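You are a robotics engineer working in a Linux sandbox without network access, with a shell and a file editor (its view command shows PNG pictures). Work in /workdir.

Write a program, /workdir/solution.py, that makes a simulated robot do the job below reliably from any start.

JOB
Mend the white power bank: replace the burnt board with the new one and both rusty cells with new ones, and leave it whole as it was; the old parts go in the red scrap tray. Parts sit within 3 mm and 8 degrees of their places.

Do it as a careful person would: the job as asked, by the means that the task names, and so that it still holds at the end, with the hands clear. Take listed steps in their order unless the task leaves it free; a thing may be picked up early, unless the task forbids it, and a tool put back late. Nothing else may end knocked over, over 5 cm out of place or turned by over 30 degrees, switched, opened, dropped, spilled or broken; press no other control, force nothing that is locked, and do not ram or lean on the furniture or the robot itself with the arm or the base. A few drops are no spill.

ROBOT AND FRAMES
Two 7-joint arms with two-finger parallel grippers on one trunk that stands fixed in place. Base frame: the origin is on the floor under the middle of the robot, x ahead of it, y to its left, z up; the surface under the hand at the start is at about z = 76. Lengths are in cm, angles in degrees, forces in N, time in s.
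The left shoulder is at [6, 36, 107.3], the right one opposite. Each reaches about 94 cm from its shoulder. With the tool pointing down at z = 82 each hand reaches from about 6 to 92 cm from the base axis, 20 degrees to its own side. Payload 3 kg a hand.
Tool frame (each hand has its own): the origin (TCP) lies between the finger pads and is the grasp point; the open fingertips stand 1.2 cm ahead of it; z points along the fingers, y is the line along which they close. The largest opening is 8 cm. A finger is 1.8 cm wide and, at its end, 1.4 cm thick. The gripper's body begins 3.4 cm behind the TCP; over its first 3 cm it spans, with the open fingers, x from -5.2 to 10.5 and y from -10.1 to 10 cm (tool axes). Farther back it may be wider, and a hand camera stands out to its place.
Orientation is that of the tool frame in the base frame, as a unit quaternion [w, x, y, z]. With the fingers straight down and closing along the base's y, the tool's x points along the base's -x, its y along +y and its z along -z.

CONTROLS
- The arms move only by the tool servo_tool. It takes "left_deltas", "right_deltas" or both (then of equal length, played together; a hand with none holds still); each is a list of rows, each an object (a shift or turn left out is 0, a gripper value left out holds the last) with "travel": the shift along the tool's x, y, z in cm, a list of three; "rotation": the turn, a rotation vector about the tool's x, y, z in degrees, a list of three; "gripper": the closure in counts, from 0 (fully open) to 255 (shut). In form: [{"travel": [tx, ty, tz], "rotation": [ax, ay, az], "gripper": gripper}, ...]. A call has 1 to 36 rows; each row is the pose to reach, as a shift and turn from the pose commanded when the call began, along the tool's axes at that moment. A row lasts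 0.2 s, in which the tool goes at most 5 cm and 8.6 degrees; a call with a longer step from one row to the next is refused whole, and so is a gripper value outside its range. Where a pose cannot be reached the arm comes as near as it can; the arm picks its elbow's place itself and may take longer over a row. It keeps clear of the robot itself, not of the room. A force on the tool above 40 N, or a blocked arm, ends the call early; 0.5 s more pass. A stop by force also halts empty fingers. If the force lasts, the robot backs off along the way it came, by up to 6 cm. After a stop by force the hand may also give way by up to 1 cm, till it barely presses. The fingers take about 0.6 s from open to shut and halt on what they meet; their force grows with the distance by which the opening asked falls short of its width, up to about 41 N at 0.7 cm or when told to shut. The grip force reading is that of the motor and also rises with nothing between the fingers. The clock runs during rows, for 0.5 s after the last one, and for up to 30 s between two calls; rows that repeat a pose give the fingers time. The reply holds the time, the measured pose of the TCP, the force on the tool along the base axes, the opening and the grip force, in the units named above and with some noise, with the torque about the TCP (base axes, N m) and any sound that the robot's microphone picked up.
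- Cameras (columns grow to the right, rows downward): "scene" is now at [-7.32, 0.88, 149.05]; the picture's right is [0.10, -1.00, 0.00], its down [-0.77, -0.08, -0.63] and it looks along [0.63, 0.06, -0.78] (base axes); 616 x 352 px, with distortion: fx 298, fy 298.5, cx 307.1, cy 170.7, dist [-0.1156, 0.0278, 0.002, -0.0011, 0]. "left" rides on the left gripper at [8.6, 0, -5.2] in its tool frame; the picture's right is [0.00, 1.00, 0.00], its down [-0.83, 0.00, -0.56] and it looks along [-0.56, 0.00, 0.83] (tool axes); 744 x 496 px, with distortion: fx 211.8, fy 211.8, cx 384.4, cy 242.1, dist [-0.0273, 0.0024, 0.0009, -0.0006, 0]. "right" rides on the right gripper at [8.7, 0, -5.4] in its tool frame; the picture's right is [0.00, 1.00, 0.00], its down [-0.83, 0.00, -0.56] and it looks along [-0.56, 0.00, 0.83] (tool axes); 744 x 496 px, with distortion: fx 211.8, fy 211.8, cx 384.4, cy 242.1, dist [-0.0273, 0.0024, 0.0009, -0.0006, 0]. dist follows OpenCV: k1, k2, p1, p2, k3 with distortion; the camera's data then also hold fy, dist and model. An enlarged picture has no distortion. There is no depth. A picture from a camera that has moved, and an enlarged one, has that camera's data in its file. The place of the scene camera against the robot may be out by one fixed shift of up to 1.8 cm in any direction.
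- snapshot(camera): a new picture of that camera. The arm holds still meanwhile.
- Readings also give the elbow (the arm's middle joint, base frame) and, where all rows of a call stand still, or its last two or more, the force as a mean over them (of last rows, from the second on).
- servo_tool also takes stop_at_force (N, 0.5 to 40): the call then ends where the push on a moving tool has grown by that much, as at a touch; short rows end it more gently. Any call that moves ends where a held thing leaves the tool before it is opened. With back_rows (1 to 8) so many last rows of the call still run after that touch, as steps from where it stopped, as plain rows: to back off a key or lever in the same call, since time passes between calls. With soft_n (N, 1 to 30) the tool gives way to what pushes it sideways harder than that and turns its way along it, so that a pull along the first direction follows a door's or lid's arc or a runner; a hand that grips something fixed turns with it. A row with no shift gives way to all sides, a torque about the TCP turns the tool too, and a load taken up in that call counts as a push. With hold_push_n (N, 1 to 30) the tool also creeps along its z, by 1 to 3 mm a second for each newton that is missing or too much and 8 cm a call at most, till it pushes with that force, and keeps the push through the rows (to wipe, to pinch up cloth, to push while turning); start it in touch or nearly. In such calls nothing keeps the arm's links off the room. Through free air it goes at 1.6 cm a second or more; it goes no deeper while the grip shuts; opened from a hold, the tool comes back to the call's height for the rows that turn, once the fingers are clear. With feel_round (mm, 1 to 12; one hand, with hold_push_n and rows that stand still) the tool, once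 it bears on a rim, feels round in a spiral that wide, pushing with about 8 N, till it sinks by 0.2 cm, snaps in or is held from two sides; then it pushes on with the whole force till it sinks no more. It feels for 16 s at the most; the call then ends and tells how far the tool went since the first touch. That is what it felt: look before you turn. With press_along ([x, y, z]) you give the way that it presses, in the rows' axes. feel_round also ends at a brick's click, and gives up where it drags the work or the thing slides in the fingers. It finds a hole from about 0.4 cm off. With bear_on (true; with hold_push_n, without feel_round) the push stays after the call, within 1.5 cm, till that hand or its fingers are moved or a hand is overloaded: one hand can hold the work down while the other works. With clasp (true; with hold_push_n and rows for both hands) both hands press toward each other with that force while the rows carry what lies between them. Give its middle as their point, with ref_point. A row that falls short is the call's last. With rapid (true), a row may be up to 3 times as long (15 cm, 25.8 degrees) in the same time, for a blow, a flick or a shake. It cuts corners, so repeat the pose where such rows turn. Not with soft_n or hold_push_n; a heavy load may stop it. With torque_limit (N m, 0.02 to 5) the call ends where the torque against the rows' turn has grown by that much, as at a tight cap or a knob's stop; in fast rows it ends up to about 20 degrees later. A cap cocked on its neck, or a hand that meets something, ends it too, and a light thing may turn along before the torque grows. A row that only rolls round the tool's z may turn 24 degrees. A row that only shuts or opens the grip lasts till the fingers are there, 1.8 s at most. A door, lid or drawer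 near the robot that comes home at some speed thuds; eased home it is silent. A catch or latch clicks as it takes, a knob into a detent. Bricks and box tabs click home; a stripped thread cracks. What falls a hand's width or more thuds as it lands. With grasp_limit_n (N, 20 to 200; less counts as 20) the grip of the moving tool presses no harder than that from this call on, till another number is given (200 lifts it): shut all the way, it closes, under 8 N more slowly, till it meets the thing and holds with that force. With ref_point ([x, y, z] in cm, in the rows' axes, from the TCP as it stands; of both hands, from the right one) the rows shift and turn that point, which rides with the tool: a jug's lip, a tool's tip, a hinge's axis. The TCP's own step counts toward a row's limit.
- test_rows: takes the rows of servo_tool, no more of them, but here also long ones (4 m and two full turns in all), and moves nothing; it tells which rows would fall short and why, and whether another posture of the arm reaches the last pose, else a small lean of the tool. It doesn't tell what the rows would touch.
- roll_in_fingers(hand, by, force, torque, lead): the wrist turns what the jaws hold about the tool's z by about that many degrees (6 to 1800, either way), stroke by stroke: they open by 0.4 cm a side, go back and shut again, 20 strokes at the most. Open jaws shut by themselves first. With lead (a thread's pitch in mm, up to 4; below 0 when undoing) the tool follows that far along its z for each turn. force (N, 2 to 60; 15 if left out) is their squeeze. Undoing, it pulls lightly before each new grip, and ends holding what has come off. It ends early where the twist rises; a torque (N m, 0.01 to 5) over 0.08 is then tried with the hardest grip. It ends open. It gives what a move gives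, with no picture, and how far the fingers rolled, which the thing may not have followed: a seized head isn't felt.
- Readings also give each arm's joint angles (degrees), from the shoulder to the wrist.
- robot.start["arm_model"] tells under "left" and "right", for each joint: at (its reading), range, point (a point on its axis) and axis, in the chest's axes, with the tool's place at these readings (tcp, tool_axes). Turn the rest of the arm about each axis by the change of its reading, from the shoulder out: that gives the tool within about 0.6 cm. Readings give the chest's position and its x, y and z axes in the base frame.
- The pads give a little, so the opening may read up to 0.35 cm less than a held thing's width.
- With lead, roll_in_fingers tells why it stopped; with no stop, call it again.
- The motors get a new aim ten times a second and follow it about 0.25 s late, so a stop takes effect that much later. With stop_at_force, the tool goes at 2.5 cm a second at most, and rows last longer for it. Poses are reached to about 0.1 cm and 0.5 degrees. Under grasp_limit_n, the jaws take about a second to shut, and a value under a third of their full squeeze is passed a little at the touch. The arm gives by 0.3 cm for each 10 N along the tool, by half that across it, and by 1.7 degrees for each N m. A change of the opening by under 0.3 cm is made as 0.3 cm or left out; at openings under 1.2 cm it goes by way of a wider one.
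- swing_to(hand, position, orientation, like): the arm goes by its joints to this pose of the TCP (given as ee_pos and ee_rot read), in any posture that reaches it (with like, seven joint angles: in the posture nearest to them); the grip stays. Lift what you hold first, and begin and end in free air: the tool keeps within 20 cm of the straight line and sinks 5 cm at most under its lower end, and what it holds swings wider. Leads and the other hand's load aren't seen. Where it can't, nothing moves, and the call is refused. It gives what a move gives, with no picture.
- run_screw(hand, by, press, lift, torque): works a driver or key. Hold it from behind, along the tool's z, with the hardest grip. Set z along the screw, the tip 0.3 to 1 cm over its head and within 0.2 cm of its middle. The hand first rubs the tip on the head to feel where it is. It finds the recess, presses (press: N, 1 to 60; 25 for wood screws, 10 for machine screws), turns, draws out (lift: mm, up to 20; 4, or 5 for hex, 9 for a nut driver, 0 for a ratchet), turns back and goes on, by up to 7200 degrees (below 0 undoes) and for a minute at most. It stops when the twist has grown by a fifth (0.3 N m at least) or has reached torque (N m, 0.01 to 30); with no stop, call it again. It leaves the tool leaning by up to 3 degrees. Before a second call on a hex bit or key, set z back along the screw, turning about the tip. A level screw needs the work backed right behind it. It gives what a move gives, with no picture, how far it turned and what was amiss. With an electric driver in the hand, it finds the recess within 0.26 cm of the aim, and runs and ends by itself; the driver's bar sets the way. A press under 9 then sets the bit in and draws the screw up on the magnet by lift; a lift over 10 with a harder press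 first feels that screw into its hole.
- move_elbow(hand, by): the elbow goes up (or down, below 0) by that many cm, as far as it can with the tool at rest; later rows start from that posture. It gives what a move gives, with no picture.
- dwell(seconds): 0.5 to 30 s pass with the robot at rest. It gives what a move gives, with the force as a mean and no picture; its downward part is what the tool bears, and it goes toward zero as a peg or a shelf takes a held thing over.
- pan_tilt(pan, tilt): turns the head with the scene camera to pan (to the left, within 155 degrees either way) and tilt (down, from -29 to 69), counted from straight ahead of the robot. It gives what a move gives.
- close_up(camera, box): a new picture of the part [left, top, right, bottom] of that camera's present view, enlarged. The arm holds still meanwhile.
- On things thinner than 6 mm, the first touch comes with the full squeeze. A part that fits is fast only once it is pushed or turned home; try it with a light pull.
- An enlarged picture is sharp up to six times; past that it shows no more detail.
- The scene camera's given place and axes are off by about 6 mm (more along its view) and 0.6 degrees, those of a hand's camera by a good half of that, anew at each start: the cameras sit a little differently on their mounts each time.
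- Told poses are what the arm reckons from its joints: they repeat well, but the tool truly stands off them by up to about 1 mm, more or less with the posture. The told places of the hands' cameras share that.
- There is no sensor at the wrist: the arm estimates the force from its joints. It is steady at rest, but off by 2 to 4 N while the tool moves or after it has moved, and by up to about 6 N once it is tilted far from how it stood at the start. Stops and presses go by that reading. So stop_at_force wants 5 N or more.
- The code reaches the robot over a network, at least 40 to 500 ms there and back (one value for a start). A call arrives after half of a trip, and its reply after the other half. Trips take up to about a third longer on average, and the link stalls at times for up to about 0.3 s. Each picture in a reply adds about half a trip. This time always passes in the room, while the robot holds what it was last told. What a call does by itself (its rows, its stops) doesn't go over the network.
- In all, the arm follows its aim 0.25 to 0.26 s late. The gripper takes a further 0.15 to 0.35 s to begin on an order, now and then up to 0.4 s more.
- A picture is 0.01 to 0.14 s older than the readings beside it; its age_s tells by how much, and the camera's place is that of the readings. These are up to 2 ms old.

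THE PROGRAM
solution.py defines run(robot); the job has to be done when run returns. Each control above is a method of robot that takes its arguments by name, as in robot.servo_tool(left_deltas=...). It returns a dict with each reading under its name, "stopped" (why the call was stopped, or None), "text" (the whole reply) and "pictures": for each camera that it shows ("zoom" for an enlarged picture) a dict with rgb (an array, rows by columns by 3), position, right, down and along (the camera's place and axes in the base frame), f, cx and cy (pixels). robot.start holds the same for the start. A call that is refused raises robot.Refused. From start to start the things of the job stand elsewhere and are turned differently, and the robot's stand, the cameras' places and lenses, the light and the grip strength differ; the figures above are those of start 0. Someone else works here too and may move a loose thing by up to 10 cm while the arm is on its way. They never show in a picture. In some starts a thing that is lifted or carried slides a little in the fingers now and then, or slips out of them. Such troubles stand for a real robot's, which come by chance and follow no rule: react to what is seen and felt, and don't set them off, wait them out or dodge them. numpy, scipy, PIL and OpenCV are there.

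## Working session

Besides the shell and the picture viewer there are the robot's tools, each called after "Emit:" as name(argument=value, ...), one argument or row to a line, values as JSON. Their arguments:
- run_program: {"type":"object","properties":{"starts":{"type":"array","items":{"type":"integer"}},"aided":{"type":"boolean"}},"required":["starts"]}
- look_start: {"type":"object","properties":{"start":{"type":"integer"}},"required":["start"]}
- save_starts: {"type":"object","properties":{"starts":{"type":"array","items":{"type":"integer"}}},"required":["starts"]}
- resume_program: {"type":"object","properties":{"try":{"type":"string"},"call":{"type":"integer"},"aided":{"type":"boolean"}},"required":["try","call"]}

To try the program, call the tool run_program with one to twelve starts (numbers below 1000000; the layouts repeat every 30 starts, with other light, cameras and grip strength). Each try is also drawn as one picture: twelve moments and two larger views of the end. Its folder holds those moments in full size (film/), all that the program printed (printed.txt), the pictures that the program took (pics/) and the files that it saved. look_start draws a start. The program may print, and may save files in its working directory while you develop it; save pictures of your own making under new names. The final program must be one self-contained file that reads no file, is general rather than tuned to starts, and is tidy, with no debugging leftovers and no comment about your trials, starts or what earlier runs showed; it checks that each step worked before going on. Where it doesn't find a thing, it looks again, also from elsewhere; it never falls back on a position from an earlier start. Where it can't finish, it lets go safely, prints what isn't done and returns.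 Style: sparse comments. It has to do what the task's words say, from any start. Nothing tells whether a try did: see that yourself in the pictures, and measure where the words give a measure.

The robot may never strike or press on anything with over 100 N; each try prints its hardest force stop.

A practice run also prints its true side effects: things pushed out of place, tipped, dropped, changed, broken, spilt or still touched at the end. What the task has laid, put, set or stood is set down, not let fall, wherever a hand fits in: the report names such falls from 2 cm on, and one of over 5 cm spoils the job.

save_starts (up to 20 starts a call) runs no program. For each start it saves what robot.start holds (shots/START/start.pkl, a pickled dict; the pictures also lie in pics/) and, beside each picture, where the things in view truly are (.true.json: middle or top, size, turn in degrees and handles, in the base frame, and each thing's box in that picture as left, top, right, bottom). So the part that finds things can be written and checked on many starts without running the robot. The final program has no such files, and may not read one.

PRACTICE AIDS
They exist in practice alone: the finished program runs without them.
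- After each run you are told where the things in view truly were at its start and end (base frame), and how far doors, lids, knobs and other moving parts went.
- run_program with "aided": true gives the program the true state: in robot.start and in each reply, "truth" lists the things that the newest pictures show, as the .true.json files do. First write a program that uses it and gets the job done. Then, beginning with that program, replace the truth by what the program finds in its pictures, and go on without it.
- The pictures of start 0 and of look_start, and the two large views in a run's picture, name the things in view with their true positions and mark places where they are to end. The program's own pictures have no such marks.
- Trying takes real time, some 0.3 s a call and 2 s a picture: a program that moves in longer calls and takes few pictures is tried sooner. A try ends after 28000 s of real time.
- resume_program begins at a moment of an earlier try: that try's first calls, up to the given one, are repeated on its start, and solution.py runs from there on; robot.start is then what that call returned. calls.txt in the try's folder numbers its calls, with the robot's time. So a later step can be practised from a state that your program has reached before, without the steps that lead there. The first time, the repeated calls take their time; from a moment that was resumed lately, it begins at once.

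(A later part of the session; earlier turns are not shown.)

```bash
cd /workdir; cat dev/p3*.py dev/p4*.py dev/p5*.py
```

```text
# ---------------------------------------------------------------- pictures

def camera_pose(picture):
    axes = np.c_[picture['right'], picture['down'], picture['along']]
    return pose(picture['position'], Rotation.from_matrix(axes).as_matrix())


class View:
    def __init__(self, picture, T=None, blockers=()):
        self.f, self.centre = picture['f'], np.array([picture['cx'], picture['cy']], float)
        self.T = camera_pose(picture) if T is None else T
        self.blockers = list(blockers)
        self.rgb = np.ascontiguousarray(picture['rgb'])
        if picture.get('dist') is not None:
            K = np.array([[self.f, 0, self.centre[0]], [0, picture['fy'], self.centre[1]], [0, 0, 1]])
            self.rgb = cv2.undistort(self.rgb, K, np.array(picture['dist'], float))
        self.size = np.array(self.rgb.shape[1::-1])
        self.soft = cv2.GaussianBlur(16 * np.sqrt(self.rgb.astype(np.float32)), (0, 0), 0.7)
        self.masks, self.weight = {}, 1.0

    def project(self, Q):
        return Q[..., :2] / np.maximum(Q[..., 2:], 0.5) * self.f + self.centre

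    def pixels(self, P):
        return self.project(apply(inv(self.T), P))

    def inside(self, u, margin=0):
        return ((u >= margin) & (u <= self.size - 1 - margin)).all(-1)

    def cover(self, bodies, grow=3):
        covered = np.zeros(self.rgb.shape[:2], np.uint8)
        for solids, T in bodies:
            for solid in solids:
                u = self.pixels(apply(T, solid.corners)).clip(-5000, 5000)
                cv2.fillConvexPoly(covered, cv2.convexHull(u.round().astype(np.int32)), 1)
        return cv2.dilate(covered, np.ones((2 * grow + 1,) * 2, np.uint8)) > 0

    def logs(self):
        return np.log((self.soft / 16) ** 2 + 6)

    def without(self, bodies, earlier=()):
        """The view with the bodies blanked out, and with what an earlier view from the same place showed."""
        view = copy.copy(self)
        view.blockers, view.masks = self.blockers + bodies, {}
        for other in earlier:
            if norm(untwist(inv(other.T) @ self.T)) < 1:
                lens = np.array([[self.f, 0, self.centre[0]], [0, self.f, self.centre[1]], [0, 0, 1]])
                warp = lens @ (inv(self.T) @ other.T)[:3, :3] @ inv(lens)
                change = cv2.GaussianBlur(self.logs() - cv2.warpPerspective(other.logs(), warp, self.size), (0, 0), 1)
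                change -= np.median(change, (0, 1))
                view.weight = np.maximum(ramp(np.ptp(change, axis=2), 0.12, 0.24), ramp(abs(change[..., 1]), 0.3, 0.5))
        return view

    def mask(self, colour):
        """How much each pixel has this colour; NaN where something known is in the way."""
        if colour not in self.masks:
            shown = self.weight * colour(*self.logs().transpose(2, 0, 1))
            self.masks[colour] = np.where(self.cover(self.blockers), np.nan, shown).astype(np.float32)
        return self.masks[colour]

    def read(self, image, P):
        u = self.pixels(P).astype(np.float32)
        return cv2.remap(image, u[..., 0], u[..., 1], cv2.INTER_LINEAR, borderValue=(np.nan,) * 4)


# ---------------------------------------------------------------- finding things by colour

def shade(views, colour, P, doubt=0.5):
    """Mean of a colour at the points P over the views that see them."""
    values = np.array([view.read(view.mask(colour), P) for view in views])
    return np.nansum(values, 0) / np.maximum(np.isfinite(values).sum(0), doubt)


def likeness(kind, views, poses):
    score = 0
    for colour, points, weight in kind.probes:
        score = score + weight * shade(views, colour, apply(poses, points), min(2, len(views))).mean(1)
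    return score


def resting(kind, rest, v):
    """Poses for rows of (x, y, height of the lowest point, tilt about x, tilt about y, heading)."""
    T = twist(v * [0, 0, 0, 1, 1, 0]) @ twist(v * [0, 0, 0, 0, 0, 1]) @ rest @ pose(-kind.middle)
    corners = np.concatenate([solid.corners for solid in kind.solids])
    T[:, 2, 3] = BENCH + v[:, 2] - (T[:, 2, :3] @ corners.T).min(1)
    T[:, :2, 3] += v[:, :2]
    return T


def find(kind, views, places, loose=True):
    """The pose near one of the places that best fits the colours, and its score."""
    colour, core, _ = kind.probes[0]
    best = (-1, None)
    for rest in kind.rests:
        height = (apply(resting(kind, rest, np.zeros((1, 6)))[0], core)[:, 2]).mean()
        likely = places
        if np.ptp(core, axis=0)[1] < 3:
            P = np.stack([np.c_[places, np.full(len(places), height + lift)] for lift in (0, 0.8, 1.6)])
            likely = places[shade(views, colour, P, min(2, len(views))).max(0) > 0.3]
        if len(likely) == 0:
            continue
        count = int(np.clip(6 * len(likely), 1500, 24000))
        v = np.c_[likely[random.integers(len(likely), size=count)], random.uniform(0, 1.5 * loose, count),
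                  np.zeros((count, 2)), random.uniform(-180, 180, count)]
        for scale in np.geomspace(1, 0.08, 9):
            v[:, 2] = v[:, 2].clip(0, 3)
            score = likeness(kind, views, resting(kind, rest, v)) - 0.002 * norm(v[:, 3:5]) - 0.02 * v[:, 2]
            order = np.argsort(-score)[:int(15 + 100 * scale)]
            best = max(best, (score[order[0]], resting(kind, rest, v[order[:1]])[0]), key=lambda pair: pair[0])
            v = v[order[random.integers(len(order), size=800)]]
            v += scale * random.normal(size=v.shape) * [0.5, 0.5, 0.4 * loose, 8 * loose, 8 * loose, 12]
    return best


def traces(view, T):
    """What tells a board's ends apart: the fine print on its face, less what looks the same both ways round."""
    P = grid(np.linspace(-3.85, 3.85, 193), np.linspace(-1, 1, 51), (0.14,)).reshape(193, 51, 3)
    face = view.read(view.mask(brightness), apply(T, P))
    face = cv2.GaussianBlur(face, (0, 0), 1) - cv2.GaussianBlur(face, (0, 0), 2.5)
    return np.nan_to_num(face - face[::-1, ::-1]) * (abs(P[..., 1]) > 0.5) * (abs(P[..., 0]) > 2.7)


def agreement(old, new):
    """From -1, the other way round, to 1, the same way round."""
    return cv2.matchTemplate(np.pad(new, 1), old, cv2.TM_CCORR_NORMED).mean()


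# ---------------------------------------------------------------- fitting models to edges

def rims(view, solids, T, blockers):
    """Visible points on the edges of solids that lie at T in the camera's frame, and the edges' directions."""
    eye, points, ways = inv(T)[:3, 3], [np.zeros((0, 3))], [np.zeros((0, 3))]
    for solid in solids:
        a, b = solid.edges(eye)
        if solid.seen and len(a):
            length = norm(view.project(apply(T, b)) - view.project(apply(T, a))).clip(1e-6, 900)
            ends = np.cumsum(length)
            along = np.arange(3, ends[-1], 6)
            k = np.searchsorted(ends, along)
            P = b[k] - (b - a)[k] * ((ends[k] - along) / length[k])[:, None]
            shown = view.inside(view.project(apply(T, P)), 4)
            for other in solids:
                if other is not solid and not other.mark:
                    shown &= ~other.hides(eye, P, -0.01)
            points.append(P[shown])
            ways.append(unit(b - a)[k][shown])
    P, D = np.concatenate(points), np.concatenate(ways)
    for others, there in [*blockers, *view.blockers]:
        camera = inv(there) @ view.T
        for other in others:
            if not other.mark:
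                shown = ~other.hides(camera[:3, 3], apply(camera @ T, P), 0.03)
                P, D = P[shown], D[shown]
    return P, D


def profiles(view, u, normal, reach):
    """Strength and exact place of the picture's edges along each normal."""
    steps = np.arange(-reach - 1, reach + 2)
    at = (u[:, None] + normal[:, None] * steps[:, None]).astype(np.float32)
    gx, gy = (cv2.remap(cv2.Sobel(view.soft, -1, dx, 1 - dx, scale=1 / 8), at[..., 0], at[..., 1], cv2.INTER_CUBIC)
              for dx in (1, 0))
    nx, ny = normal.T[:, :, None, None]
    across, along = norm(gx * nx + gy * ny), norm(gx * ny - gy * nx)
    a, b, c = across[:, :-2], across[:, 1:-1], across[:, 2:]
    peak = (b >= a) & (b > c) & (b > 1.2) & (b > 2 * along[:, 1:-1])
    return np.where(peak, b / (b + 3), 0), steps[1:-1] + np.where(peak, (a - c) / (a - 2 * b + c - 1e-6) / 2, 0)


def hunt(J, strength, start):
    """The step (in spreads) that lays most model edges on edges of the picture."""
    count, reach = len(J), strength.shape[1] // 2
    cloud = start * random.normal(size=(2500, J.shape[1]))
    cloud[0] = 0
    for blur in np.geomspace(max(reach / 12, 1.5), 1.0, 7):
        table = np.tanh(ndimage.gaussian_filter1d(strength, blur, mode='constant') * blur * 2.5)
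        at = (cloud @ J.T + reach + 0.5).clip(0, 2 * reach).astype(int)
        score = table[np.arange(count), at].mean(1) - 0.002 * (cloud ** 2).sum(1)
        kept = cloud[np.argsort(-score)[:40]]
        scatter = inv(J.T @ J / count / (0.6 * blur) ** 2 + np.eye(J.shape[1]) / (0.4 * start) ** 2)
        cloud = kept[random.integers(40, size=1000)]
        cloud = np.r_[kept, cloud + random.normal(size=cloud.shape) @ np.linalg.cholesky(scatter).T]
    return kept[0]


def fit(scene, spread, blockers=()):
    """Fits x, where scene(x) lists (view, solids, their pose in the camera's frame).

    Returns x and, for each item, the share of the model's edges that the picture shows.
    """
    spread = np.array(spread, float)
    x = np.zeros(len(spread))
    for start in (1, 0.25, 0, 0):
        items = scene(x * spread)
        moved = [scene((x + 1e-3 * step) * spread) for step in np.eye(len(x))]
        found = []
        for i, (view, solids, T) in enumerate(items):
            P, D = rims(view, solids, T, blockers)
            u = view.project(apply(T, P))
            normal = unit(view.project(apply(T, P + 0.01 * D)) - u)[:, ::-1] * [1, -1]
            J = np.array([((view.project(apply(other[i][2], P)) - u) * normal).sum(1) for other in moved]).T * 1e3
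            found.append((view, u, normal, J))
        J = np.concatenate([item[3] for item in found])
        if len(J) < 30:
            return x * spread, np.zeros(len(items))
        reach = int(min(5 + 2.5 * start * norm(J).max(), 200))
        strength, place = map(np.concatenate, zip(*[profiles(*item[:3], reach) for item in found if len(item[1])]))
        telling = (J @ inv(J.T @ J + 50 * np.eye(len(x))) * J).sum(1)
        some = random.choice(len(J), 600, p=telling / telling.sum())
        step = hunt(J[some], strength[some], start) if start else np.zeros(len(x))
        for blur in (2, 1.5, 1, 0.8, 0.8):
            off = place - (J @ step)[:, None]
            weight = strength * np.exp(-0.5 * (off / blur) ** 2)
            pick = np.arange(len(J)), weight.argmax(1)
            off, weight = off[pick], weight[pick]
            step = step + np.linalg.solve(J.T * weight @ J + 4 * np.eye(len(x)), J.T * weight @ off - 4 * (x + step))
        x = x + step
    hits = np.split((abs(off) < 1.3) & (weight > 0), np.cumsum([len(item[1]) for item in found])[:-1])
    return x * spread, np.array([hit.sum() / max(len(hit), 20) for hit in hits])


def fit_pose(views, solids, T, centre, spread, blockers=(), axes=np.eye(4)):
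    """Refines the pose T; the spread counts along the given axes and about the centre.

    The arm's readings are not exact, so each view but the last may shift a little.
    """
    frame = pose(centre, axes[:3, :3])

    def moved(x):
        return frame @ twist(x[:6]) @ inv(frame) @ T

    def scene(x):
        offsets = [*x[6:].reshape(-1, 2), (0, 0)]
        return [(view, solids, shift(*offset) @ inv(view.T) @ moved(x)) for view, offset in zip(views, offsets)]

    x, shares = fit(scene, [*spread] + [0.05, 0.05] * (len(views) - 1), blockers)
    return moved(x), shares.min()


# ---------------------------------------------------------------- an arm

def spin_of(T):
    Q = T @ DOWN
    return np.degrees(np.arctan2(Q[..., 1, 0] - Q[..., 0, 1], Q[..., 0, 0] + Q[..., 1, 1]))


def tool_pose(x, y, z, tilt_x=0.0, tilt_y=0.0, spin=0.0):
    return shift(x, y, z) @ turn(tilt_x, tilt_y) @ turn(z=spin) @ DOWN


def row(v):
    return {'travel': v[:3].tolist(), 'rotation': v[3:].tolist()}


class Arm:
    def __init__(self, robot, side):
        self.robot, self.side = robot, side
        self.sign = 1 if side == 'left' else -1
        self.shoulder = np.array([6, 36 * self.sign, 107.3])
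        self.middle = -75 * self.sign
        self.rest = tool_pose(42, 48 * self.sign, 107)
        self.read(robot.start)
        self.aim = self.at
        self.lens = robot.start['pictures'][side]
        self.mount = self.told_mount = inv(self.at) @ camera_pose(self.lens)
        self.load = self.grip = self.hold = self.first_hold = self.secure = None

    def read(self, reply):
        w, x, y, z = reply[self.side + '_ee_rot']
        self.at = pose(reply[self.side + '_ee_pos'], Rotation.from_quat([x, y, z, w]).as_matrix())
        self.width, self.elbow = reply[self.side + '_gripper_width'], reply[self.side + '_elbow']
        self.stopped, self.text = reply.get('stopped'), reply.get('text', '')

    def span(self, T):
        """From shoulder to wrist; the arm is straight at 72."""
        axis = T[..., :3, 2]
        wrist = T[..., :3, 3] - 21 * axis - self.shoulder
        return norm(wrist - 8.8 * unit(wrist - axis * (wrist * axis).sum(-1, keepdims=True)))

    def strain(self, T):
        tilt, spin, span = 180 - lean(T), abs(wrap(spin_of(T) - self.middle)), self.span(T)
        cost = tilt / 15 + (spin / 80) ** 2 + (np.maximum(span - 60, 34 - span).clip(0) / 4) ** 2
        return np.where((tilt < 57) & (spin < 135) & (span < 69), cost, np.inf)

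    def within_reach(self, T, span):
        while self.span(T) > span:
            T = pose(0.3 * unit((self.shoulder - T[:3, 3]) * [1, 1, 0])) @ T
        return T

    def stance(self, T):
        """A tool pose as place, tilt from straight down, and spin counted round the wrist's middle."""
        tilt = unit(np.cross([0, 0, -1.0], T[:3, 2])) * (180 - lean(T))
        return np.r_[T[:3, 3], tilt[:2], self.middle + wrap(spin_of(T) - self.middle)]

    def path(self, poses, pace, swivel):
        stances, path = [self.stance(T) for T in poses], []
        for a, b in zip(stances, stances[1:]):
            d = b - a
            count = int(max(norm(d[:3]) / pace, (norm(d[3:5]) + abs(d[5])) / swivel)) + 1
            path += [tool_pose(*(a + d * k / count)) for k in range(1, count + 1)]
        return path

    def rows(self, path):
        return [row(untwist(inv(self.aim) @ T)) for T in path]

    def servo(self, rows, **options):
        self.read(self.robot.servo_tool(**{self.side + '_deltas': rows}, **options))
        self.aim = self.aim @ twist(np.r_[rows[-1]['travel'], rows[-1]['rotation']])
        if self.stopped or 'hold_push_n' in options or self.miss(self.aim) > 0.8:
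            self.aim = self.at
        if self.load:
            self.load.T = self.at @ self.hold

    def miss(self, T):
        v = untwist(inv(self.at) @ T)
        return max(norm(v[:3]), norm(v[3:]) / 8)

    def go(self, *goals, pace=4.5, touch=None):
        """Moves straight through the goals; False if a touch or anything else ended the move early."""
        options = {'stop_at_force': touch} if touch else {}
        path = self.path([self.aim, *goals], pace, 8)
        path += path[-1:] * 2
        for k in range(0, len(path), 21):
            self.servo(self.rows(path[k:k + 21]), **options)
            if self.stopped or self.miss(path[:k + 21][-1]) > 0.8:
                return False
        return True

    def settle(self, T):
        """The servo skips tiny steps, so each axis that is off steps away and comes back."""
        fine = np.array([0.03, 0.03, 0.15, 0.2, 0.2, 0.25])
        for _ in range(5):
            error = untwist(inv(self.at) @ T)
            wrong = abs(error) > fine
            if not wrong.any():
                break
            away = wrong * -np.sign(error) * np.repeat((0.16, 0.7), 3)
            self.servo([row(away)] * 2 + [row(wrong * (error - 0.7 * error.clip(-fine, fine)))] * 4)

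    def reaches(self, *goals):
        rows = self.rows(self.path([self.aim, *goals], 60, 60))
        return 'fall short' not in self.robot.test_rows(**{self.side + '_deltas': rows})['text']

    def jaws(self, width):
        self.servo([{**row(np.zeros(6)), 'gripper': int(round(255 * (1 - width / 8)))}] * 2)

    def close_up(self, box):
        picture = self.robot.close_up(camera=self.side, box=[int(v) for v in box])['pictures']['zoom']
        self.at = pose(self.at[:3, 3], (camera_pose(picture) @ inv(self.told_mount))[:3, :3])
        return View(picture, self.at @ self.mount, [(fingers(self.width), self.at)])

    def look(self, P, border=12):
        """A picture that just takes in the points P."""
        Q = apply(inv(self.at @ self.mount), P)
        flat = Q[:, :2] / Q[:, 2:].clip(2)
        bend = 1 + self.lens['dist'][0] * (flat ** 2).sum(1, keepdims=True).clip(0, 3)
        u = flat * bend * self.lens['f'] + [self.lens['cx'], self.lens['cy']]
        size = np.array(self.lens['rgb'].shape[1::-1])
        u = u.clip(0, size)
        half = size / 2 * np.clip(((np.ptp(u, axis=0) + 2 * border) / size).max(), 0.18, 1)
        middle = ((u.min(0) + u.max(0)) / 2).clip(half, size - half)
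        return self.close_up(np.r_[middle - half, middle + half])

    def overview(self):
        height, width = self.lens['rgb'].shape[:2]
        left = self.lens['cx'] - 0.37 * width
        view = self.close_up([left, 0, left + 0.74 * width, 0.74 * height])
        if self.load:
            view.blockers.append(self.load.body)
        return view

    def find_camera(self):
        """Learns from its own fingers where the camera really sits."""
        seen = []
        for width in (4, 1.4, 8):
            self.jaws(width)
            view = self.look(apply(self.at, grid((-1, 1), (-width / 2 - 1.5, width / 2 + 1.5), (-1, 1.3))), 25)
            view.blockers = []
            seen.append((view, fingers(self.width)))

        def scene(x):
            return [(view, solids, inv(self.told_mount @ twist(x))) for view, solids in seen]

        fits = [fit(scene, [spread] * 3 + [0.3] * 3) for spread in (0.3, 0.45, 0.6)]
        x, shares = max(fits, key=lambda result: result[1].sum())
        self.mount = self.told_mount @ twist(x)
        return shares.min() > 0.5


# ---------------------------------------------------------------- the bench

class Bench:
    """Maps of the bench seen from above: where it is bare, and how high the clutter stands."""
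    STEP, SHAPE = 0.25, (240, 400)
    MARGINS = ((0.3, 0.1, np.inf), (0.8, 0.2, 4), (1.6, 0.3, 1.5))

    def __init__(self, middle):
        self.middle = middle.copy()
        self.corner = middle - self.STEP * np.array(self.SHAPE) / 2
        self.places = self.corner + self.STEP * grid(*map(np.arange, self.SHAPE))
        self.tint = self.bare = None
        self.top = np.ones(self.SHAPE, bool)
        self.clutter = np.full(self.SHAPE, -np.inf)

    def cells(self, P):
        return tuple(((P[..., :2] - self.corner) / self.STEP + 0.5).clip(0, np.array(self.SHAPE) - 1).astype(int).T)

    def widen(self, image, radius):
        size = 2 * int(np.ceil(radius / self.STEP)) + 1
        disc = cv2.getStructuringElement(cv2.MORPH_ELLIPSE, (size, size))
        return cv2.dilate(image.astype(np.float32), disc).astype(image.dtype)

    def distance(self, mask):
        return self.STEP * ndimage.distance_transform_edt(~mask)

    def stack(self, P):
        heights = np.full(self.SHAPE, -np.inf)
        np.maximum.at(heights, self.cells(P), P[:, 2])
        return heights

    def level(self, view, image, z):
        """The image laid on the level plane at height z."""
        lens = np.array([[view.f, 0, view.centre[0]], [0, view.f, view.centre[1]], [0, 0, 1]])
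        plane = np.array([[0, self.STEP, self.corner[0]], [self.STEP, 0, self.corner[1]], [0, 0, z], [0, 0, 1]])
        return cv2.warpPerspective(image, lens @ inv(view.T)[:3] @ plane, self.SHAPE[::-1],
                                   flags=cv2.INTER_LINEAR | cv2.WARP_INVERSE_MAP, borderValue=(np.nan,) * 4)

    def relief(self, views):
        """Points where the edges of most pictures meet, each the best one along its lines of sight."""
        greys = [cv2.GaussianBlur(view.mask(brightness), (0, 0), 0.6) for view in views]
        heights, accord = BENCH + np.arange(-0.6, 16, 0.3), []
        for z in heights:
            total, count = np.zeros((2,) + self.SHAPE, np.float32), np.zeros(self.SHAPE, np.float32)
            for view, grey in zip(views, greys):
                image = self.level(view, grey, z)
                slope = np.array([cv2.Sobel(image, -1, dx, 1 - dx, scale=1 / 8) for dx in (0, 1)])
                slope /= cv2.magnitude(*slope) + 2.5
                count += np.isfinite(slope[0])
                total += cv2.patchNaNs(slope, 0)
            accord.append(cv2.blur(cv2.magnitude(*total) / (count + 5), (3, 3)))
        accord = np.array(accord)
        level, *cell = np.nonzero((accord > 0.3) & (accord == ndimage.maximum_filter1d(accord, 5, 0)))
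        P, score = np.c_[self.corner + self.STEP * np.transpose(cell), heights[level]], accord[(level, *cell)]
        wins, seen, through = np.zeros((3, len(P)))
        for view, grey in zip(views, greys):
            u = view.pixels(P)
            pixel = tuple(u.clip(0, view.size - 1).round().astype(int).T[::-1])
            shown = view.inside(u) & np.isfinite(grey[pixel])
            best = np.zeros_like(grey)
            np.maximum.at(best, pixel, score * shown)
            wins += shown & (score > 0.95 * cv2.dilate(best, np.ones((3, 3)))[pixel])
            seen += shown
            wood = self.wooden(view.mask(warmth), view.mask(greenness))
            through += shown & ndimage.binary_erosion(wood, iterations=3)[pixel]
        P = P[(wins > 0.35 * (seen + 2)) & (through < 1) & (seen > 4)]
        P = P[cKDTree(P).query_ball_point(P, 1.0, return_length=True) > 6]
        tree = cKDTree(P)
        cluster = connected_components(tree.sparse_distance_matrix(tree, 1.5))[1]
        return P[(np.bincount(cluster)[cluster] > 25) | (P[:, 2] < BENCH + 4)]

    def wooden(self, warm, greenish):
        return np.hypot(warm - self.tint[0], greenish - self.tint[1]) < 0.6 * norm(self.tint)

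    def chart(self, views, things):
        tint = np.ma.median(np.ma.masked_invalid(
            [[self.level(view, view.mask(colour), BENCH) for colour in (warmth, greenness)] for view in views]), 0)
        self.tint = np.ma.median(tint[:, 40:160].reshape(2, -1), 1).filled()
        self.bare = ndimage.binary_opening(self.wooden(*tint.filled(np.nan)), iterations=3)
        self.top = np.maximum.accumulate(self.bare, axis=0)
        known = np.isfinite(self.stack(np.concatenate([thing.points for thing in things])))
        counts = (self.distance(~self.top) > 1.5) & (self.distance(~self.bare) < 0.8) & (self.distance(known) > 0.8)
        self.clutter = np.where(counts, self.stack(self.relief(views)), -np.inf)
        self.clutter[self.clutter < BENCH + 1] = -np.inf

    def heights(self, P):
        """The heights of the clutter and the points P, grown by each margin."""
        tops = np.maximum(self.clutter, self.stack(P)).clip(0)
        return [(self.widen(tops, wide) + high).clip(BENCH + 0.1) for wide, high, _ in self.MARGINS]

    def crowding(self, heights, P):
        cells = self.cells(P)
        return next((cost for tops, (_, _, cost) in zip(heights, self.MARGINS) if (P[:, 2] < tops[cells]).any()), 0)
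```

```bash
cd /workdir; sed -n 1,360p dev/p6*.py
```

```text
# ---------------------------------------------------------------- the job

SURVEY = ((-7, 30), (4, 24), (-3, 16), (8, 11), (-8, 5), (2, -1))
LIKE, SHARE = 0.95, 0.45
CRUISE = BENCH + 8.7
SAG = 2.2  # room under a load for it to slide in the fingers


def upright(T, point):
    """T stood straight about one of its points."""
    return pose(apply(T, point)) @ turn(z=heading(T)) @ pose(-np.asarray(point, float))


def level_with(T, other):
    return raised(T, other[2, 3] - T[2, 3])


def off_bench(G, most):
    """Tool poses raised a little where the fingers would touch the bench."""
    return pose((BENCH + 0.2 - apply(G, TIPS)[..., 2].min(-1, keepdims=True)).clip(0, most) * (0, 0, 1)) @ G


def gripping(T, grip):
    G = T @ grip.pose
    return off_bench(pose(G[..., :3, 3], (turn(z=grip.skew) @ G)[..., :3, :3]), 0.9)


def squared(hold, grip):
    """The flat pads centre and straighten what they hold."""
    return twist(untwist(hold @ grip.pose) * [1, 0, 1, 0, 1, 0]) @ inv(grip.pose)


def apart(A, B, length, angle):
    v = untwist(inv(A) @ B)
    return norm(v[:3]) > length or norm(v[3:]) > angle


class Job:
    def __init__(self, robot):
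        self.robot = robot
        self.arms = [Arm(robot, side) for side in ('right', 'left')]
        self.arm = self.bench = self.old_traces = None
        self.bank = Thing('power bank', BANK, 'mounted', shift())
        self.shell = Thing('shell', SHELL, 'mounted', shift(z=SHELL_SEAT))
        self.burnt = Thing('burnt board', BURNT, 'mounted', shift(z=BOARD_SEAT))
        self.spacer = Thing('spacer', SPACER, 'mounted', shift(z=SPACER_SEAT))
        self.slots = [Thing('cell', CELL, 'mounted', shift(x, 0, CELL_SEAT)) for x in SLOTS]
        self.tray = Thing('scrap tray', TRAY)
        self.cells = [Thing('new cell', CELL) for _ in range(2)]
        self.board = Thing('new board', BOARD, seat=self.burnt.seat)
        self.things = [self.bank, self.shell, self.burnt, self.spacer, *self.slots, self.tray, *self.cells, self.board]
        self.rusty, self.first_views, self.litter = [], [], np.zeros((0, 3))

    def others(self, *without):
        return [thing for thing in self.things if thing.T is not None and thing not in without]

    def at_bank(self, thing):
        return norm(thing.centre[:2] - self.bank.T[:2, 3]) < 4.5

    def heights(self, *without):
        P = [thing.points for thing in self.others(*without)]
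        if self.tray.T is not None:
            P.append(apply(self.tray.T, self.litter))
        return self.bench.heights(np.concatenate(P))

    # ------------------------------------------------------------ moving about

    def use(self, arm):
        for other in self.arms:
            if other is not arm and other.miss(other.rest) > 1:
                self.arm = other
                self.hover(other.rest)
        self.arm = arm

    def hover(self, T, above=0.0):
        """Travels to a place over T, high enough to clear everything on the way."""
        arm = self.arm
        T, lift = raised(T, above), BENCH
        if self.bench:
            tops, bodies = self.heights(arm.load)[-1] + 0.7, [(hand(arm.width), 0)]
            floor = CRUISE if norm((T - arm.aim)[:2, 3]) > 7 else BENCH
            if arm.load:
                bodies.append((apply(arm.hold, arm.load.kind.skin), SAG))
            for step, (P, sag) in itertools.product([arm.aim, *arm.path([arm.aim, T], 1.5, 8)], bodies):
                Q = apply(step, P)
                lift = max(lift, step[2, 3] + ((tops[self.bench.cells(Q)] + sag).clip(floor) - Q[:, 2]).max())
        ends = [raised(end, max(0, min(lift, 108) - end[2, 3])) for end in (arm.aim, T)]
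        if arm.elbow[2] < 112:
            arm.read(self.robot.move_elbow(hand=arm.side, by=10))
        for end in ends:
            if arm.miss(end) > 0.3 and not arm.go(end):
                self.check_grip()
                if not arm.go(end):
                    raise Trouble(f'the {arm.side} arm is held up')

    def stand_over(self, point, height, spin):
        """Brings the hand to where its camera looks down on the point."""
        T = tool_pose(*point[:2], point[2] + height, spin=spin)
        self.hover(self.arm.within_reach(T @ shift(x=height / 5 - 7.5), 68))

    def ranked(self, arm, poses, costs, P, heights):
        """Yields the cost and number of the tool poses that are free, the cheapest first."""
        costs, waiting = costs + arm.strain(poses), []
        for k in np.argsort(costs)[:np.isfinite(costs).sum()]:
            while waiting and waiting[0][0] <= costs[k]:
                yield heapq.heappop(waiting)
            cost = costs[k] + self.bench.crowding(heights, apply(poses[k], P))
            if np.isfinite(cost):
                heapq.heappush(waiting, (cost, k))
        yield from sorted(waiting)

    def reachable(self, poses, ranked, before=()):
        """The number of the first of the ranked poses that the arm can get to."""
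        failed = []
        for _, k in ranked:
            if all(apart(poses[k], T, 8, 25) for T in failed):
                if self.arm.reaches(*before, raised(poses[k], 10), poses[k]):
                    return k
                failed.append(poses[k])
            if len(failed) == 4:
                break
        return None

    # ------------------------------------------------------------ finding things

    def find_bank(self):
        views = [View(picture) for picture in self.robot.start['pictures'].values()]
        for pan, tilt in ((0, 50), (25, 45), (-25, 45), (0, 62), (None, None)):
            score, self.bank.T = find(BANK, views, grid(np.arange(25., 90), np.arange(-45., 45)), loose=False)
            if score > 0.8:
                return
            if pan is None:
                raise Trouble('the power bank is not to be seen')
            self.use(None)
            self.robot.pan_tilt(pan=pan, tilt=tilt)
            views = [View(self.robot.snapshot(camera='scene')['pictures']['scene'])]

    def overviews(self, jitter):
        views, middle = [], self.bench.middle if self.bench else self.bank.T[:2, 3]
        for arm in sorted(self.arms, key=lambda arm: arm is not self.arm):
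            self.use(arm)
            if not arm.load and arm.width < 7.5:
                arm.jaws(8)
            for k, (dx, dy) in enumerate(SURVEY):
                x, y = middle + [dx + arm.sign, dy * arm.sign] + random.uniform(-jitter, jitter, 2)
                self.hover(arm.within_reach(tool_pose(x, y, 104 + 3 * (k % 2)), 66))
                views.append(arm.overview())
        self.use(next((arm for arm in self.arms if arm.load), self.arm))
        return views

    def masked(self, thing, views):
        """The views without the other things; a part out of the bank can only be where the bench has changed."""
        bodies = [other.body for other in self.others(thing) if other is not self.tray]
        earlier = self.first_views if thing.kind in (SHELL, SPACER, BURNT, RUSTY) else ()
        return [view.without(bodies, earlier) for view in views]

    def spot(self, thing, views, before):
        places = self.bench.places[self.bench.top.ravel()][::3]
        if thing.kind in (BURNT, RUSTY) and self.tray.T is not None:
            local = apply(inv(self.tray.T), np.c_[places, np.full(len(places), BENCH)])
            places = places[(abs(local[:, :2]) > (7, 5.5)).any(1)]
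        score, T = find(thing.kind, self.masked(thing, views), places, thing.kind is not TRAY)
        if score > LIKE:
            turned = before is not None and lean(T) < 45 and T[:3, 0] @ before[:3, 0] < 0
            thing.T = T @ turn(z=180 * turned)
            thing.oriented = thing.kind is not BOARD and not (thing.kind is CELL and lean(T) > 45)

    def survey(self, lost=None):
        """Looks over the whole bench with both hands, and finds the loose things that are not where they were."""
        views, loose = [], [thing for thing in self.things if thing.state == 'loose']
        before = [thing.T for thing in loose]
        for jitter in (0, 4, 0, 7):
            newest = self.overviews(jitter)
            views = views[-len(newest):] + newest
            if not self.bench:
                self.bench, self.first_views = Bench(self.bank.T[:2, 3]), newest
                self.bank.T = find(BANK, views, self.bank.T[:2, 3] + grid((-1, 0, 1), (-1, 0, 1)), loose=False)[1]
                self.shell.T = self.bank.T @ self.shell.seat
            for thing in loose:
                if thing is lost or thing.T is None or likeness(thing.kind, newest, thing.T[None])[0] < 0.7:
                    thing.T = None
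            for thing, T in zip(loose, before):
                if thing.T is None:
                    self.spot(thing, views, T)
            missing = [thing.name for thing in loose if thing.T is None]
            if not missing:
                self.bench.chart(newest, self.others(self.arm.load))
                return
        raise Trouble(f'the {missing[0]} is not to be found')

    def blockers(self, thing):
        return [other.body for other in self.others(thing) if other.state != 'loose']

    def refit(self, thing, views, spread, scales=(1, 2)):
        """Fits a thing's model to the views; False if they do not show it there."""
        best, step = SHARE, None
        for scale in scales:
            T, share = fit_pose(views, thing.kind.solids, thing.T, thing.centre, np.multiply(spread, scale),
                                self.blockers(thing), thing.T)
            if share > best:
                best, step = share + 0.03, T @ inv(thing.T)
            if best > 0.75:
                break
        for other in self.others():
            if step is not None and (other is thing or thing is self.bank and other.state == 'mounted'):
                other.T = step @ other.T
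        return step is not None

    def sight_bank(self, part):
        """Takes the bank's place anew, as this arm in this posture sees it."""
        view = self.arm.look(np.r_[apply(self.bank.T, hoop(5.3, 3.3, (3.2,))), part.points], 5)
        if not self.refit(self.bank, [view], (0.1, 0.1, 0.05, 0.1, 0.1, 0.3), (1, 3)):
            raise Lost(self.bank)
        return view

    def overlook_bank(self):
        """A view of the bank from across its row of cells."""
        if not (self.arm and self.arm.load):
            self.use(min(self.arms, key=lambda arm: arm.span(self.bank.T @ shift(z=20) @ DOWN)))
        self.hover(tool_pose(*self.bank.T[:2, 3], 96, spin=heading(self.bank.T) % 180 - 90 + self.arm.middle / 3))
        view = self.arm.look(np.r_[self.bank.points, apply(self.bank.T @ self.shell.seat, SHELL.skin)])
        if not self.refit(self.bank, [view], (0.5, 0.5, 0.1, 0.1, 0.1, 2)):
            raise Trouble('the vice is not to be seen')
        return view

    def examine(self, thing, grip):
        """Finds a loose thing's exact pose from straight above and from over the grip; returns the views."""
        arm, views = self.arm, []
        for back in (6, 0):
            G = gripping(thing.T, grip)
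            self.hover(arm.within_reach(pose(-back * G[:3, 0] * [1, 1, 0]) @ raised(G, 4), 69))
            views.append(arm.look(thing.points, 25))
            if not self.refit(thing, views, (0.4, 0.4, 0.4, 4, 4, 4), (1, 0.5, 1, 2)):
                raise Lost(thing)
        return views

    def choices(self, thing):
        """The poses of a thing that look alike and count alike."""
        T = thing.T
        if thing.kind.spins is ROUND and lean(T) > 45:
            T = T @ turn(z=np.degrees(np.arctan2(T[2, 1], T[2, 0])))
        if thing.state == 'mounted':
            return T @ np.array([turn(z=spin) for spin in thing.kind.spins if spin % 180 == 0])
        return T @ np.array([turn(z=spin) for spin in thing.kind.spins])

    def orient(self, thing):
        """Finds out which end is which: a board by its traces, a lying cell by its button."""
        poses = self.choices(thing)
        options = [(cost, arm, grip, T) for arm in self.arms for grip in thing.kind.grips
                   for cost, T in zip(arm.strain(gripping(poses, grip)) + 2 * grip.cost, poses)]
        _, arm, grip, thing.T = min(options, key=lambda option: option[0])
        self.use(arm)
        views = self.examine(thing, grip)
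        if thing.kind is BOARD:
            if agreement(self.old_traces, traces(views[0], thing.T)) < 0:
                thing.T = thing.T @ turn(z=180)
        elif not self.button_up(thing, views[1]):
            thing.T = thing.T @ shift(z=6.39) @ turn(y=180)
        thing.oriented = True

    def button_up(self, thing, view):
        near = apply(inv(thing.T), view.T[:3, 3])[2] > 3.2
        ring = shade([view], green, apply(thing.T, hoop(0.6, 0.6, (6.39 * near,)))[None]).mean()
        return (ring > 0.5) == near

    def check_tray(self):
        """Maps what lies in the tray; returns by how many square centimetres that has grown."""
        self.stand_over(self.tray.centre, 14, self.arm.stance(self.arm.aim)[5])
        view = self.arm.look(self.tray.points, 20)
        if not self.refit(self.tray, [view], (0.5, 0.5, 0.05, 0.1, 0.1, 2)):
            raise Lost(self.tray)
        P = grid(np.arange(-25, 26) / 4, np.arange(-19, 20) / 4, (TRAY_FLOOR + 0.8,))
        floor = view.read(view.mask(redness), apply(self.tray.T, P).reshape(51, 39, 3))
        taken = floor < 0.3 * np.nanpercentile(floor, 70)
        before, self.litter = len(self.litter), P[ndimage.binary_opening(taken, np.ones((3, 3))).ravel()] + (0, 0, 1.1)
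        return (len(self.litter) - before) / 16

    # ------------------------------------------------------------ places to put things

    def spots(self, thing, rest=UPRIGHT):
        """Bare places on the bench, away from the work that is still to be done."""
        bench, middle, heights = self.bench, self.bank.T[:2, 3], self.heights(thing)
        tops = heights[-1]
        room = bench.distance(~ndimage.binary_closing(bench.bare, iterations=5) | (tops > BENCH + 0.5))
        tall = bench.distance(tops > BENCH + 4)
        v = grid(middle[0] + np.arange(-20, 12, 2), middle[1] + np.arange(-36, 37, 2), (0,), (0,), (0,), range(0, 360, 30))
        poses = resting(thing.kind, rest, v)
        cells = bench.cells(apply(poses, thing.kind.skin[::7]))
        room, tall = room[cells].min(0), tall[cells].min(0)
        costs = norm(v[:, :2] - middle) / 20 + (4 - room).clip(0) / 2 + (9 - tall).clip(0) / 3
        for other in self.others(thing):
            if other.state == 'loose':
                costs += ((20 if other is self.tray else 16) - norm(v[:, :2] - other.centre[:2])).clip(0) / 3
        if thing.kind.spins is not ROUND:
            costs += (wrap(v[:, 5] - heading(self.bank.T)) / 60) ** 2
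        poses, costs = poses[room > 1.2], costs[room > 1.2]
        if rest is LYING:
            takes = gripping(poses, RIGHTING)
            costs += np.minimum(*[arm.strain(takes) for arm in self.arms])
            costs += [bench.crowding(heights, apply(G, RIGHTING.hand)) for G in takes]
        return poses, costs

    def scrap_spots(self, thing):
        """Places in the tray, best along a wall; a cell may be let go with one end a little raised."""
        rests, headings = [(UPRIGHT, 0)], range(0, 360, 90)
        if thing.kind is RUSTY:
            rests = [(turn(y=side * (90 - slope)), slope / 10) for side in (-1, 1) for slope in (0, 12, 22, 30)]
            headings = range(0, 360, 15)
        v = grid(np.arange(-4.9, 5, 0.7), np.arange(-3.4, 3.5, 0.85), (TRAY_FLOOR,), (0,), (0,), headings)
        tray = shift(*self.tray.T[:2, 3]) @ turn(z=heading(self.tray.T))
        gaps = self.bench.distance(np.isfinite(self.bench.stack(apply(self.tray.T, self.litter))))
        poses, costs = [], []
        for rest, cost in rests:
            T = resting(thing.kind, rest, v)
            P = apply(T, thing.kind.skin[::5])
            inside = (abs(P[..., :2]) < (6, 4.5)).all((1, 2))
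            T, P = tray @ T[inside], P[inside]
            gap = gaps[self.bench.cells(apply(tray, P))].min(0)
            T[gap < 0.3, 2, 3] += 1.9
            poses.append(T)
            costs.append(cost + 1.5 * (3.5 - norm(P[..., :2]).min(1)).clip(0) + 3 * (1.2 - gap).clip(0) + 12 * (gap < 0.3))
        return np.concatenate(poses), np.concatenate(costs)

    def seats(self, thing):
        poses = [self.bank.T @ thing.seat @ turn(z=spin) for spin in thing.kind.spins if spin % 180 == 0]
        return np.array(poses), np.zeros(len(poses))

    # ------------------------------------------------------------ picking up

    def plan(self, thing, goals):
        """The best arm and grip for taking a thing to one of the goals."""
        spun, (poses, costs), heights = self.choices(thing), goals(thing), self.heights(thing)
        seating, options = goals == self.seats, []
        for arm, grip in itertools.product(self.arms, thing.kind.grips):
            if seating and not grip.exact:
                continue
            takes = gripping(spun, grip)
            take = list(self.ranked(arm, takes, 0, PALM if self.at_bank(thing) else grip.hand, heights))
            if take:
                k = take[0][1]
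                puts = off_bench(poses @ inv(squared(inv(takes[k]) @ spun[k], grip)), 0.3)
                put = list(itertools.islice(self.ranked(arm, puts, costs, PALM if seating else grip.hand, heights), 40))
                if put:
                    cost = grip.cost + take[0][0] + put[0][0] + 0.5 * (arm is not self.arm)
                    options.append((cost, arm, grip, takes, take, puts, put))
        for _, arm, grip, takes, take, puts, put in sorted(options, key=lambda option: option[0])[:8]:
            self.use(arm)
            k = self.reachable(takes, take)
            if k is not None and self.reachable(puts, put, [raised(takes[k], 10)]) is not None:
                thing.T = spun[k]
                return grip
        return None

    def pick(self, thing, grip):
        arm = self.arm
        arm.jaws(grip.opening)
        if thing.state == 'mounted':
            self.hover(gripping(thing.T, grip), 4)
```

```bash
cd /workdir; sed -n 361,700p dev/p6*.py
```

```text
            self.sight_bank(thing)
        else:
            self.examine(thing, grip)
        if lean(thing.T) < 2.5:
            thing.T = upright(thing.T, grip.pose[:3, 3])
        G = gripping(thing.T, grip)
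        self.hover(G, 4)
        if not self.descend(G):
            arm.go(raised(G, 4), pace=1)
            raise Lost(thing)
        if arm.miss(G) > 0.12:
            arm.settle(G)
        arm.jaws(0)
        if abs(arm.width - grip.width) > 0.1 + 0.08 * grip.width:
            arm.jaws(grip.opening)
            arm.go(raised(G, 4), pace=1)
            raise Lost(thing)
        arm.hold = arm.first_hold = squared(inv(arm.at) @ thing.T, grip)
        arm.load, arm.grip, arm.secure, thing.state = thing, grip, True, 'held'
        arm.go(raised(arm.aim, 1 + thing.kind.entry if self.at_bank(thing) else 1.5), pace=0.5)
        self.check_grip()

    def check_grip(self):
        arm = self.arm
        if arm.load and arm.width < arm.grip.width / 2:
            raise Lost(self.let_go())

    def check_hold(self, view):
        """Measures how the load, if there is one, sits in the fingers; True if it has not moved there."""
        arm, thing, before = self.arm, self.arm.load, self.arm.hold
        if not thing:
            return True
        self.check_grip()
        guesses = [(0, 0, (0.05, 0.03, 0.05, 0.2, 0.5, 0.3)), (0, 0, (0.4, 0.03, 0.5, 0.2, 6, 0.3))]
        guesses += [(slide, swing, (0.4, 0.05, 0.4, 3, 7, 1))
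                    for swing in (0, *both(14, 28, 45)) for slide in (0.7, 1.4, 2.1, 0)]
        best, found = 0.42, None
        for k, (slide, swing, spread) in enumerate(guesses):
            T = arm.at @ squared(inv(arm.at) @ raised(arm.at @ turn(y=swing) @ before, -slide), arm.grip)
            for _ in range(1 + (k > 1)):
                T, share = fit_pose([view], thing.kind.solids, T, arm.at[:3, 3], spread, self.blockers(thing), arm.at)
            if share > best + 0.08:
                best, found = share, T
            if k and best > 0.6:
                break
        if found is not None:
            thing.T, arm.hold = found, inv(arm.at) @ found
        arm.secure = found is not None and not apart(inv(arm.hold), inv(arm.first_hold), 1, 12)
        return not apart(inv(before), inv(arm.hold), 0.3, 3)

    def let_go(self):
        arm, thing = self.arm, self.arm.load
        arm.load, thing.state = None, 'loose'
        arm.jaws(arm.grip.opening)
        return thing

    def take(self, thing, goals):
        """Picks a thing up as the goals need it; else moves it or a neighbour to a better place and returns False."""
        if self.arm.load is thing:
            return True
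        if not thing.oriented:
            self.orient(thing)
        grip = self.plan(thing, goals)
        if grip:
            self.pick(thing, grip)
            return True
        loose = [other for other in self.others(thing, self.tray) if other.state == 'loose']
        for other in sorted([thing, *loose], key=lambda other: norm(other.centre - thing.centre)):
            if norm(other.centre - thing.centre) < 14 and self.move_aside(other):
                return False
        raise Trouble(f'there is no way to take the {thing.name}')

    def move_aside(self, thing):
        if not thing.oriented:
            self.orient(thing)
        for rest in thing.kind.rests:
            goals = functools.partial(self.spots, rest=rest)
            grip = self.plan(thing, goals)
            if grip:
                self.pick(thing, grip)
                if not self.lay(thing, goals):
                    raise Trouble(f'there is no room for the {thing.name}')
                return True
        return False

    # ------------------------------------------------------------ putting down

    def choose(self, thing, goals):
        arm = self.arm
        poses, costs = goals(thing)
        puts, P = off_bench(poses @ inv(arm.hold), 0.5), PALM if goals == self.seats else arm.grip.hand
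        k = self.reachable(puts, self.ranked(arm, puts, costs, P, self.heights(thing)))
        return None if k is None else poses[k]

    def descend(self, G):
        """A touch is believed only if it is felt again at a slow pace."""
        return self.arm.go(G, touch=7) or self.arm.go(G, pace=0.2, touch=7)

    def lower(self, G, slow):
        """Goes down till the load touches; returns how far over G that was."""
        arm = self.arm
        there = raised(arm.aim, G[2, 3] - arm.at[2, 3])
        if arm.at[2, 3] < G[2, 3] + slow or self.descend(raised(there, slow)):
            arm.go(raised(there, -0.4), pace=0.1, touch=6)
        self.check_grip()
        return arm.at[2, 3] - G[2, 3]

    def lay(self, thing, goals):
        arm, scrapping = self.arm, goals == self.scrap_spots
        self.hover(arm.aim)
        self.check_hold(arm.look(thing.points, 25))
        for _ in range(4):
            goal = self.choose(thing, goals)
            if goal is None:
                return False
            self.hover(goal @ inv(arm.hold), 3)
            if scrapping:
                before, view = self.tray.T, arm.look(self.tray.points, 20)
                if not self.refit(self.tray, [view], (0.2, 0.2, 0.05, 0.1, 0.1, 1)) or apart(before, self.tray.T, 0.4, 2):
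                    self.check_tray()
                    continue
            if not self.check_hold(arm.look(thing.points, 25)):
                continue
            G = goal @ inv(arm.hold)
            arm.go(level_with(G, arm.at))
            short = self.lower(G, 0.6)
            if short < 0.5 or short < 2.5 and not (self.check_hold(arm.look(thing.points, 25)) and arm.secure):
                self.let_go()
                arm.go(raised(arm.aim, 4), pace=1)
                if scrapping:
                    self.write_off(thing)
                elif not self.refit(thing, [arm.look(thing.points, 25)], (0.2, 0.2, 0.1, 1, 1, 2)):
                    raise Lost(thing)
                return True
            arm.go(raised(arm.aim, 3), pace=1)
            self.survey()
        return False

    def write_off(self, thing):
        T, thing.T, thing.state = thing.T, None, 'scrapped'
        if self.check_tray() < 3:
            thing.T, thing.state = T, 'loose'
            raise Lost(thing)

    def line_up(self, thing, seat):
        """The tool pose that puts the load into its seat; None if the load has just slid."""
        view = self.sight_bank(thing)
        if not (self.check_hold(view) and self.arm.secure):
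            return None
        goal = self.bank.T @ seat
        if thing is self.board:
            self.refit(self.spacer, [view], (0.06, 0.06, 0.02, 0.2, 0.2, 0.4))
        if thing in (self.board, self.shell):
            goal[:2] = upright(self.spacer.T, (0, 0, 0.9))[:2]
        return goal @ inv(self.arm.hold)

    def insert(self, thing, goal):
        """Brings the load down from over its seat; True if it went all the way in."""
        arm, entry, seat = self.arm, thing.kind.entry, inv(self.bank.T) @ goal
        G = self.line_up(thing, seat)
        for height in (entry + 1, entry + 0.6):
            if G is not None:
                arm.go(level_with(G, arm.at))
                self.descend(raised(G, height))
                G = self.line_up(thing, seat)
        if G is None or arm.at[2, 3] > G[2, 3] + entry + 1:
            return False
        arm.settle(level_with(G, arm.at))
        slack = 0.5 if thing is self.shell else 0.2
        if self.lower(G, entry + 0.3) > slack:
            if not self.check_hold(arm.look(thing.points, 25)):
                return False
            arm.servo([row(np.zeros(6))] * 3, hold_push_n=10, feel_round=3)
            self.check_grip()
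        return arm.at[2, 3] - G[2, 3] < slack

    def seat(self, thing):
        """Puts a held part into the bank; one that is held badly is laid aside to be gripped anew."""
        arm = self.arm
        goal = self.choose(thing, self.seats) if arm.secure else None
        if goal is None:
            self.lay(thing, self.spots)
            return False
        self.hover(goal @ inv(arm.hold), thing.kind.entry + 1)
        if not self.insert(thing, goal):
            arm.go(raised(arm.aim, goal[2, 3] + thing.kind.entry + 1.5 - min(thing.T[2, 3], goal[2, 3] + thing.kind.entry)), pace=0.5)
            return False
        self.let_go()
        thing.state = 'mounted'
        arm.go(raised(arm.aim, 4), pace=1)
        if not self.find_at_seat(thing, self.sight_bank(thing)):
            raise Lost(thing)
        return thing.state == 'mounted'

    def find_at_seat(self, thing, view):
        """Whether the view shows the part at its seat; it counts as mounted only if it sits right."""
        before = thing.T
        thing.T = seat = min(self.seats(thing)[0], key=lambda T: norm(untwist(inv(T) @ before)))
        colour, core, _ = thing.kind.probes[0]
        top = apply(seat, core[core[:, 2] == core[:, 2].max()])
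        there = shade([view], colour, top[None]).mean() > 0.3 and self.refit(thing, [view], (0.1, 0.1, 0.06, 0.5, 0.5, 1))
        thing.state = 'mounted' if there and not apart(seat, thing.T, 0.3, 4) else 'loose'
        if not there:
            thing.T = before
        return there

    # ------------------------------------------------------------ the steps

    def recover(self, thing):
        """Looks for a thing in its seat, in the tray if it is scrap, and then all over the bench."""
        if thing is self.bank or self.at_bank(thing):
            view = self.overlook_bank()
            if thing is self.bank or thing.seat is not None and self.find_at_seat(thing, view):
                return
        if thing.kind in (BURNT, RUSTY) and self.check_tray() >= 3:
            thing.state, thing.T = 'scrapped', None
        else:
            self.survey(thing)

    def persist(self, what, attempt):
        lost = []
        for _ in range(12):
            try:
                while lost:
                    self.recover(lost[-1])
                    lost.pop()
                if attempt():
                    return
            except Lost as error:
                lost += [thing for thing in error.args if thing not in lost]
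        raise Trouble(f'{what} went wrong again and again')

    def park(self, thing):
        self.persist(f'taking off the {thing.name}', lambda: thing.state == 'loose' and not self.at_bank(thing)
                     or self.take(thing, self.spots) and self.lay(thing, self.spots))

    def scrap(self, thing):
        def attempt():
            if thing.state != 'scrapped' and self.take(thing, self.scrap_spots) and not self.lay(thing, self.scrap_spots):
                self.lay(thing, self.spots)
            return thing.state == 'scrapped'

        self.persist(f'scrapping the {thing.name}', attempt)

    def mount(self, thing):
        self.persist(f'fitting the {thing.name}', lambda: thing.state == 'mounted'
                     or self.take(thing, self.seats) and self.seat(thing))

    def prepare(self):
        for arm in self.arms:
            if not any(arm.find_camera() for _ in range(2)):
                raise Trouble(f'the {arm.side} camera does not show the fingers')
        self.find_bank()
        self.survey()
        self.persist('looking into the tray', lambda: self.check_tray() is not None)
        self.overlook_bank()
        for thing in self.things:
            if thing.state == 'mounted':
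                thing.T = self.bank.T @ thing.seat

    def study_board(self):
        self.stand_over(self.burnt.centre, 4, heading(self.bank.T) % 180 - 90)
        views = [self.arm.look(self.burnt.points, 25)]
        if not self.refit(self.burnt, views, (0.15, 0.15, 0.05, 0.3, 0.3, 1)):
            raise Trouble('the burnt board is not to be seen')
        self.old_traces = traces(views[0], self.burnt.T)

    def sort_cells(self):
        views = []
        for spin in (0, self.arm.middle / 3, self.arm.middle):
            self.stand_over(apply(self.bank.T, (0, 0, 9.2)), 8, spin)
            views.append(self.arm.look(np.concatenate([cell.points for cell in self.slots]), 20))
            fresh = [shade(views, green, apply(cell.T, hoop(0.62, 0.62, (6.39,)))[None]).mean() for cell in self.slots]
            order = np.argsort(fresh)
            if fresh[order[2]] > fresh[order[1]] + 0.4:
                self.rusty = [self.slots[k] for k in sorted(order[:2])]
                for old, new in zip(self.rusty, self.cells):
                    old.name, old.kind, new.seat = 'rusty cell', RUSTY, old.seat
                return
        raise Trouble('the rusty cells cannot be told from the good ones')

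    def press_shell(self):
        arm = self.arm
        arm.jaws(0)
        for force in (25, 30):
            top = tool_pose(*apply(self.bank.T, (0, 0, SHELL_SEAT + 7.69 + 1.22)), spin=arm.stance(arm.aim)[5])
            self.hover(top, 2)
            self.lower(top, 1)
            arm.servo([row(np.zeros(6))] * 10, hold_push_n=force)
            snapped, proud = 'snap' in arm.text, arm.at[2, 3] - top[2, 3]
            arm.go(raised(top, 4), pace=1)
            if snapped:
                return
        if proud > 0.15:
            raise Trouble('the shell does not snap home')

    def steps(self):
        return [('finding the parts', self.prepare),
                ('taking the shell off', lambda: self.park(self.shell)),
                ('looking at the burnt board', self.study_board),
                ('scrapping the burnt board', lambda: self.scrap(self.burnt)),
                ('taking the spacer off', lambda: self.park(self.spacer)),
                ('finding the rusty cells', self.sort_cells),
                ('scrapping the first rusty cell', lambda: self.scrap(self.rusty[0])),
                ('scrapping the second rusty cell', lambda: self.scrap(self.rusty[1])),
                ('fitting the first new cell', lambda: self.mount(self.cells[0])),
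                ('fitting the second new cell', lambda: self.mount(self.cells[1])),
                ('putting the spacer back', lambda: self.mount(self.spacer)),
                ('fitting the new board', lambda: self.mount(self.board)),
                ('putting the shell back', lambda: self.mount(self.shell)),
                ('pressing the shell home', self.press_shell),
                ('clearing the hands', lambda: self.use(None))]

    def give_up(self):
        """Sets down what a hand holds and takes both hands clear."""
        problems = (Trouble, Lost, self.robot.Refused)
        for arm in self.arms:
            self.arm = arm
            with contextlib.suppress(*problems):
                if arm.load and not self.lay(arm.load, self.spots):
                    self.lay(arm.load, functools.partial(self.spots, rest=arm.load.kind.rests[-1]))
            with contextlib.suppress(*problems):
                if arm.load:
                    self.lower(raised(arm.at, BENCH - arm.load.points[:, 2].min()), 1)
                    self.let_go()
        with contextlib.suppress(*problems):
            self.use(None)


def run(robot):
    job = Job(robot)
    steps = job.steps()
    for done, (_, step) in enumerate(steps):
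        try:
            step()
        except (Trouble, robot.Refused) as problem:
            job.give_up()
            print(f'Stopped: {problem}. Not done: ' + ', '.join(name for name, _ in steps[done:-1]) + '.')
            return
    print('The power bank is mended and the old parts are in the scrap tray.')
```

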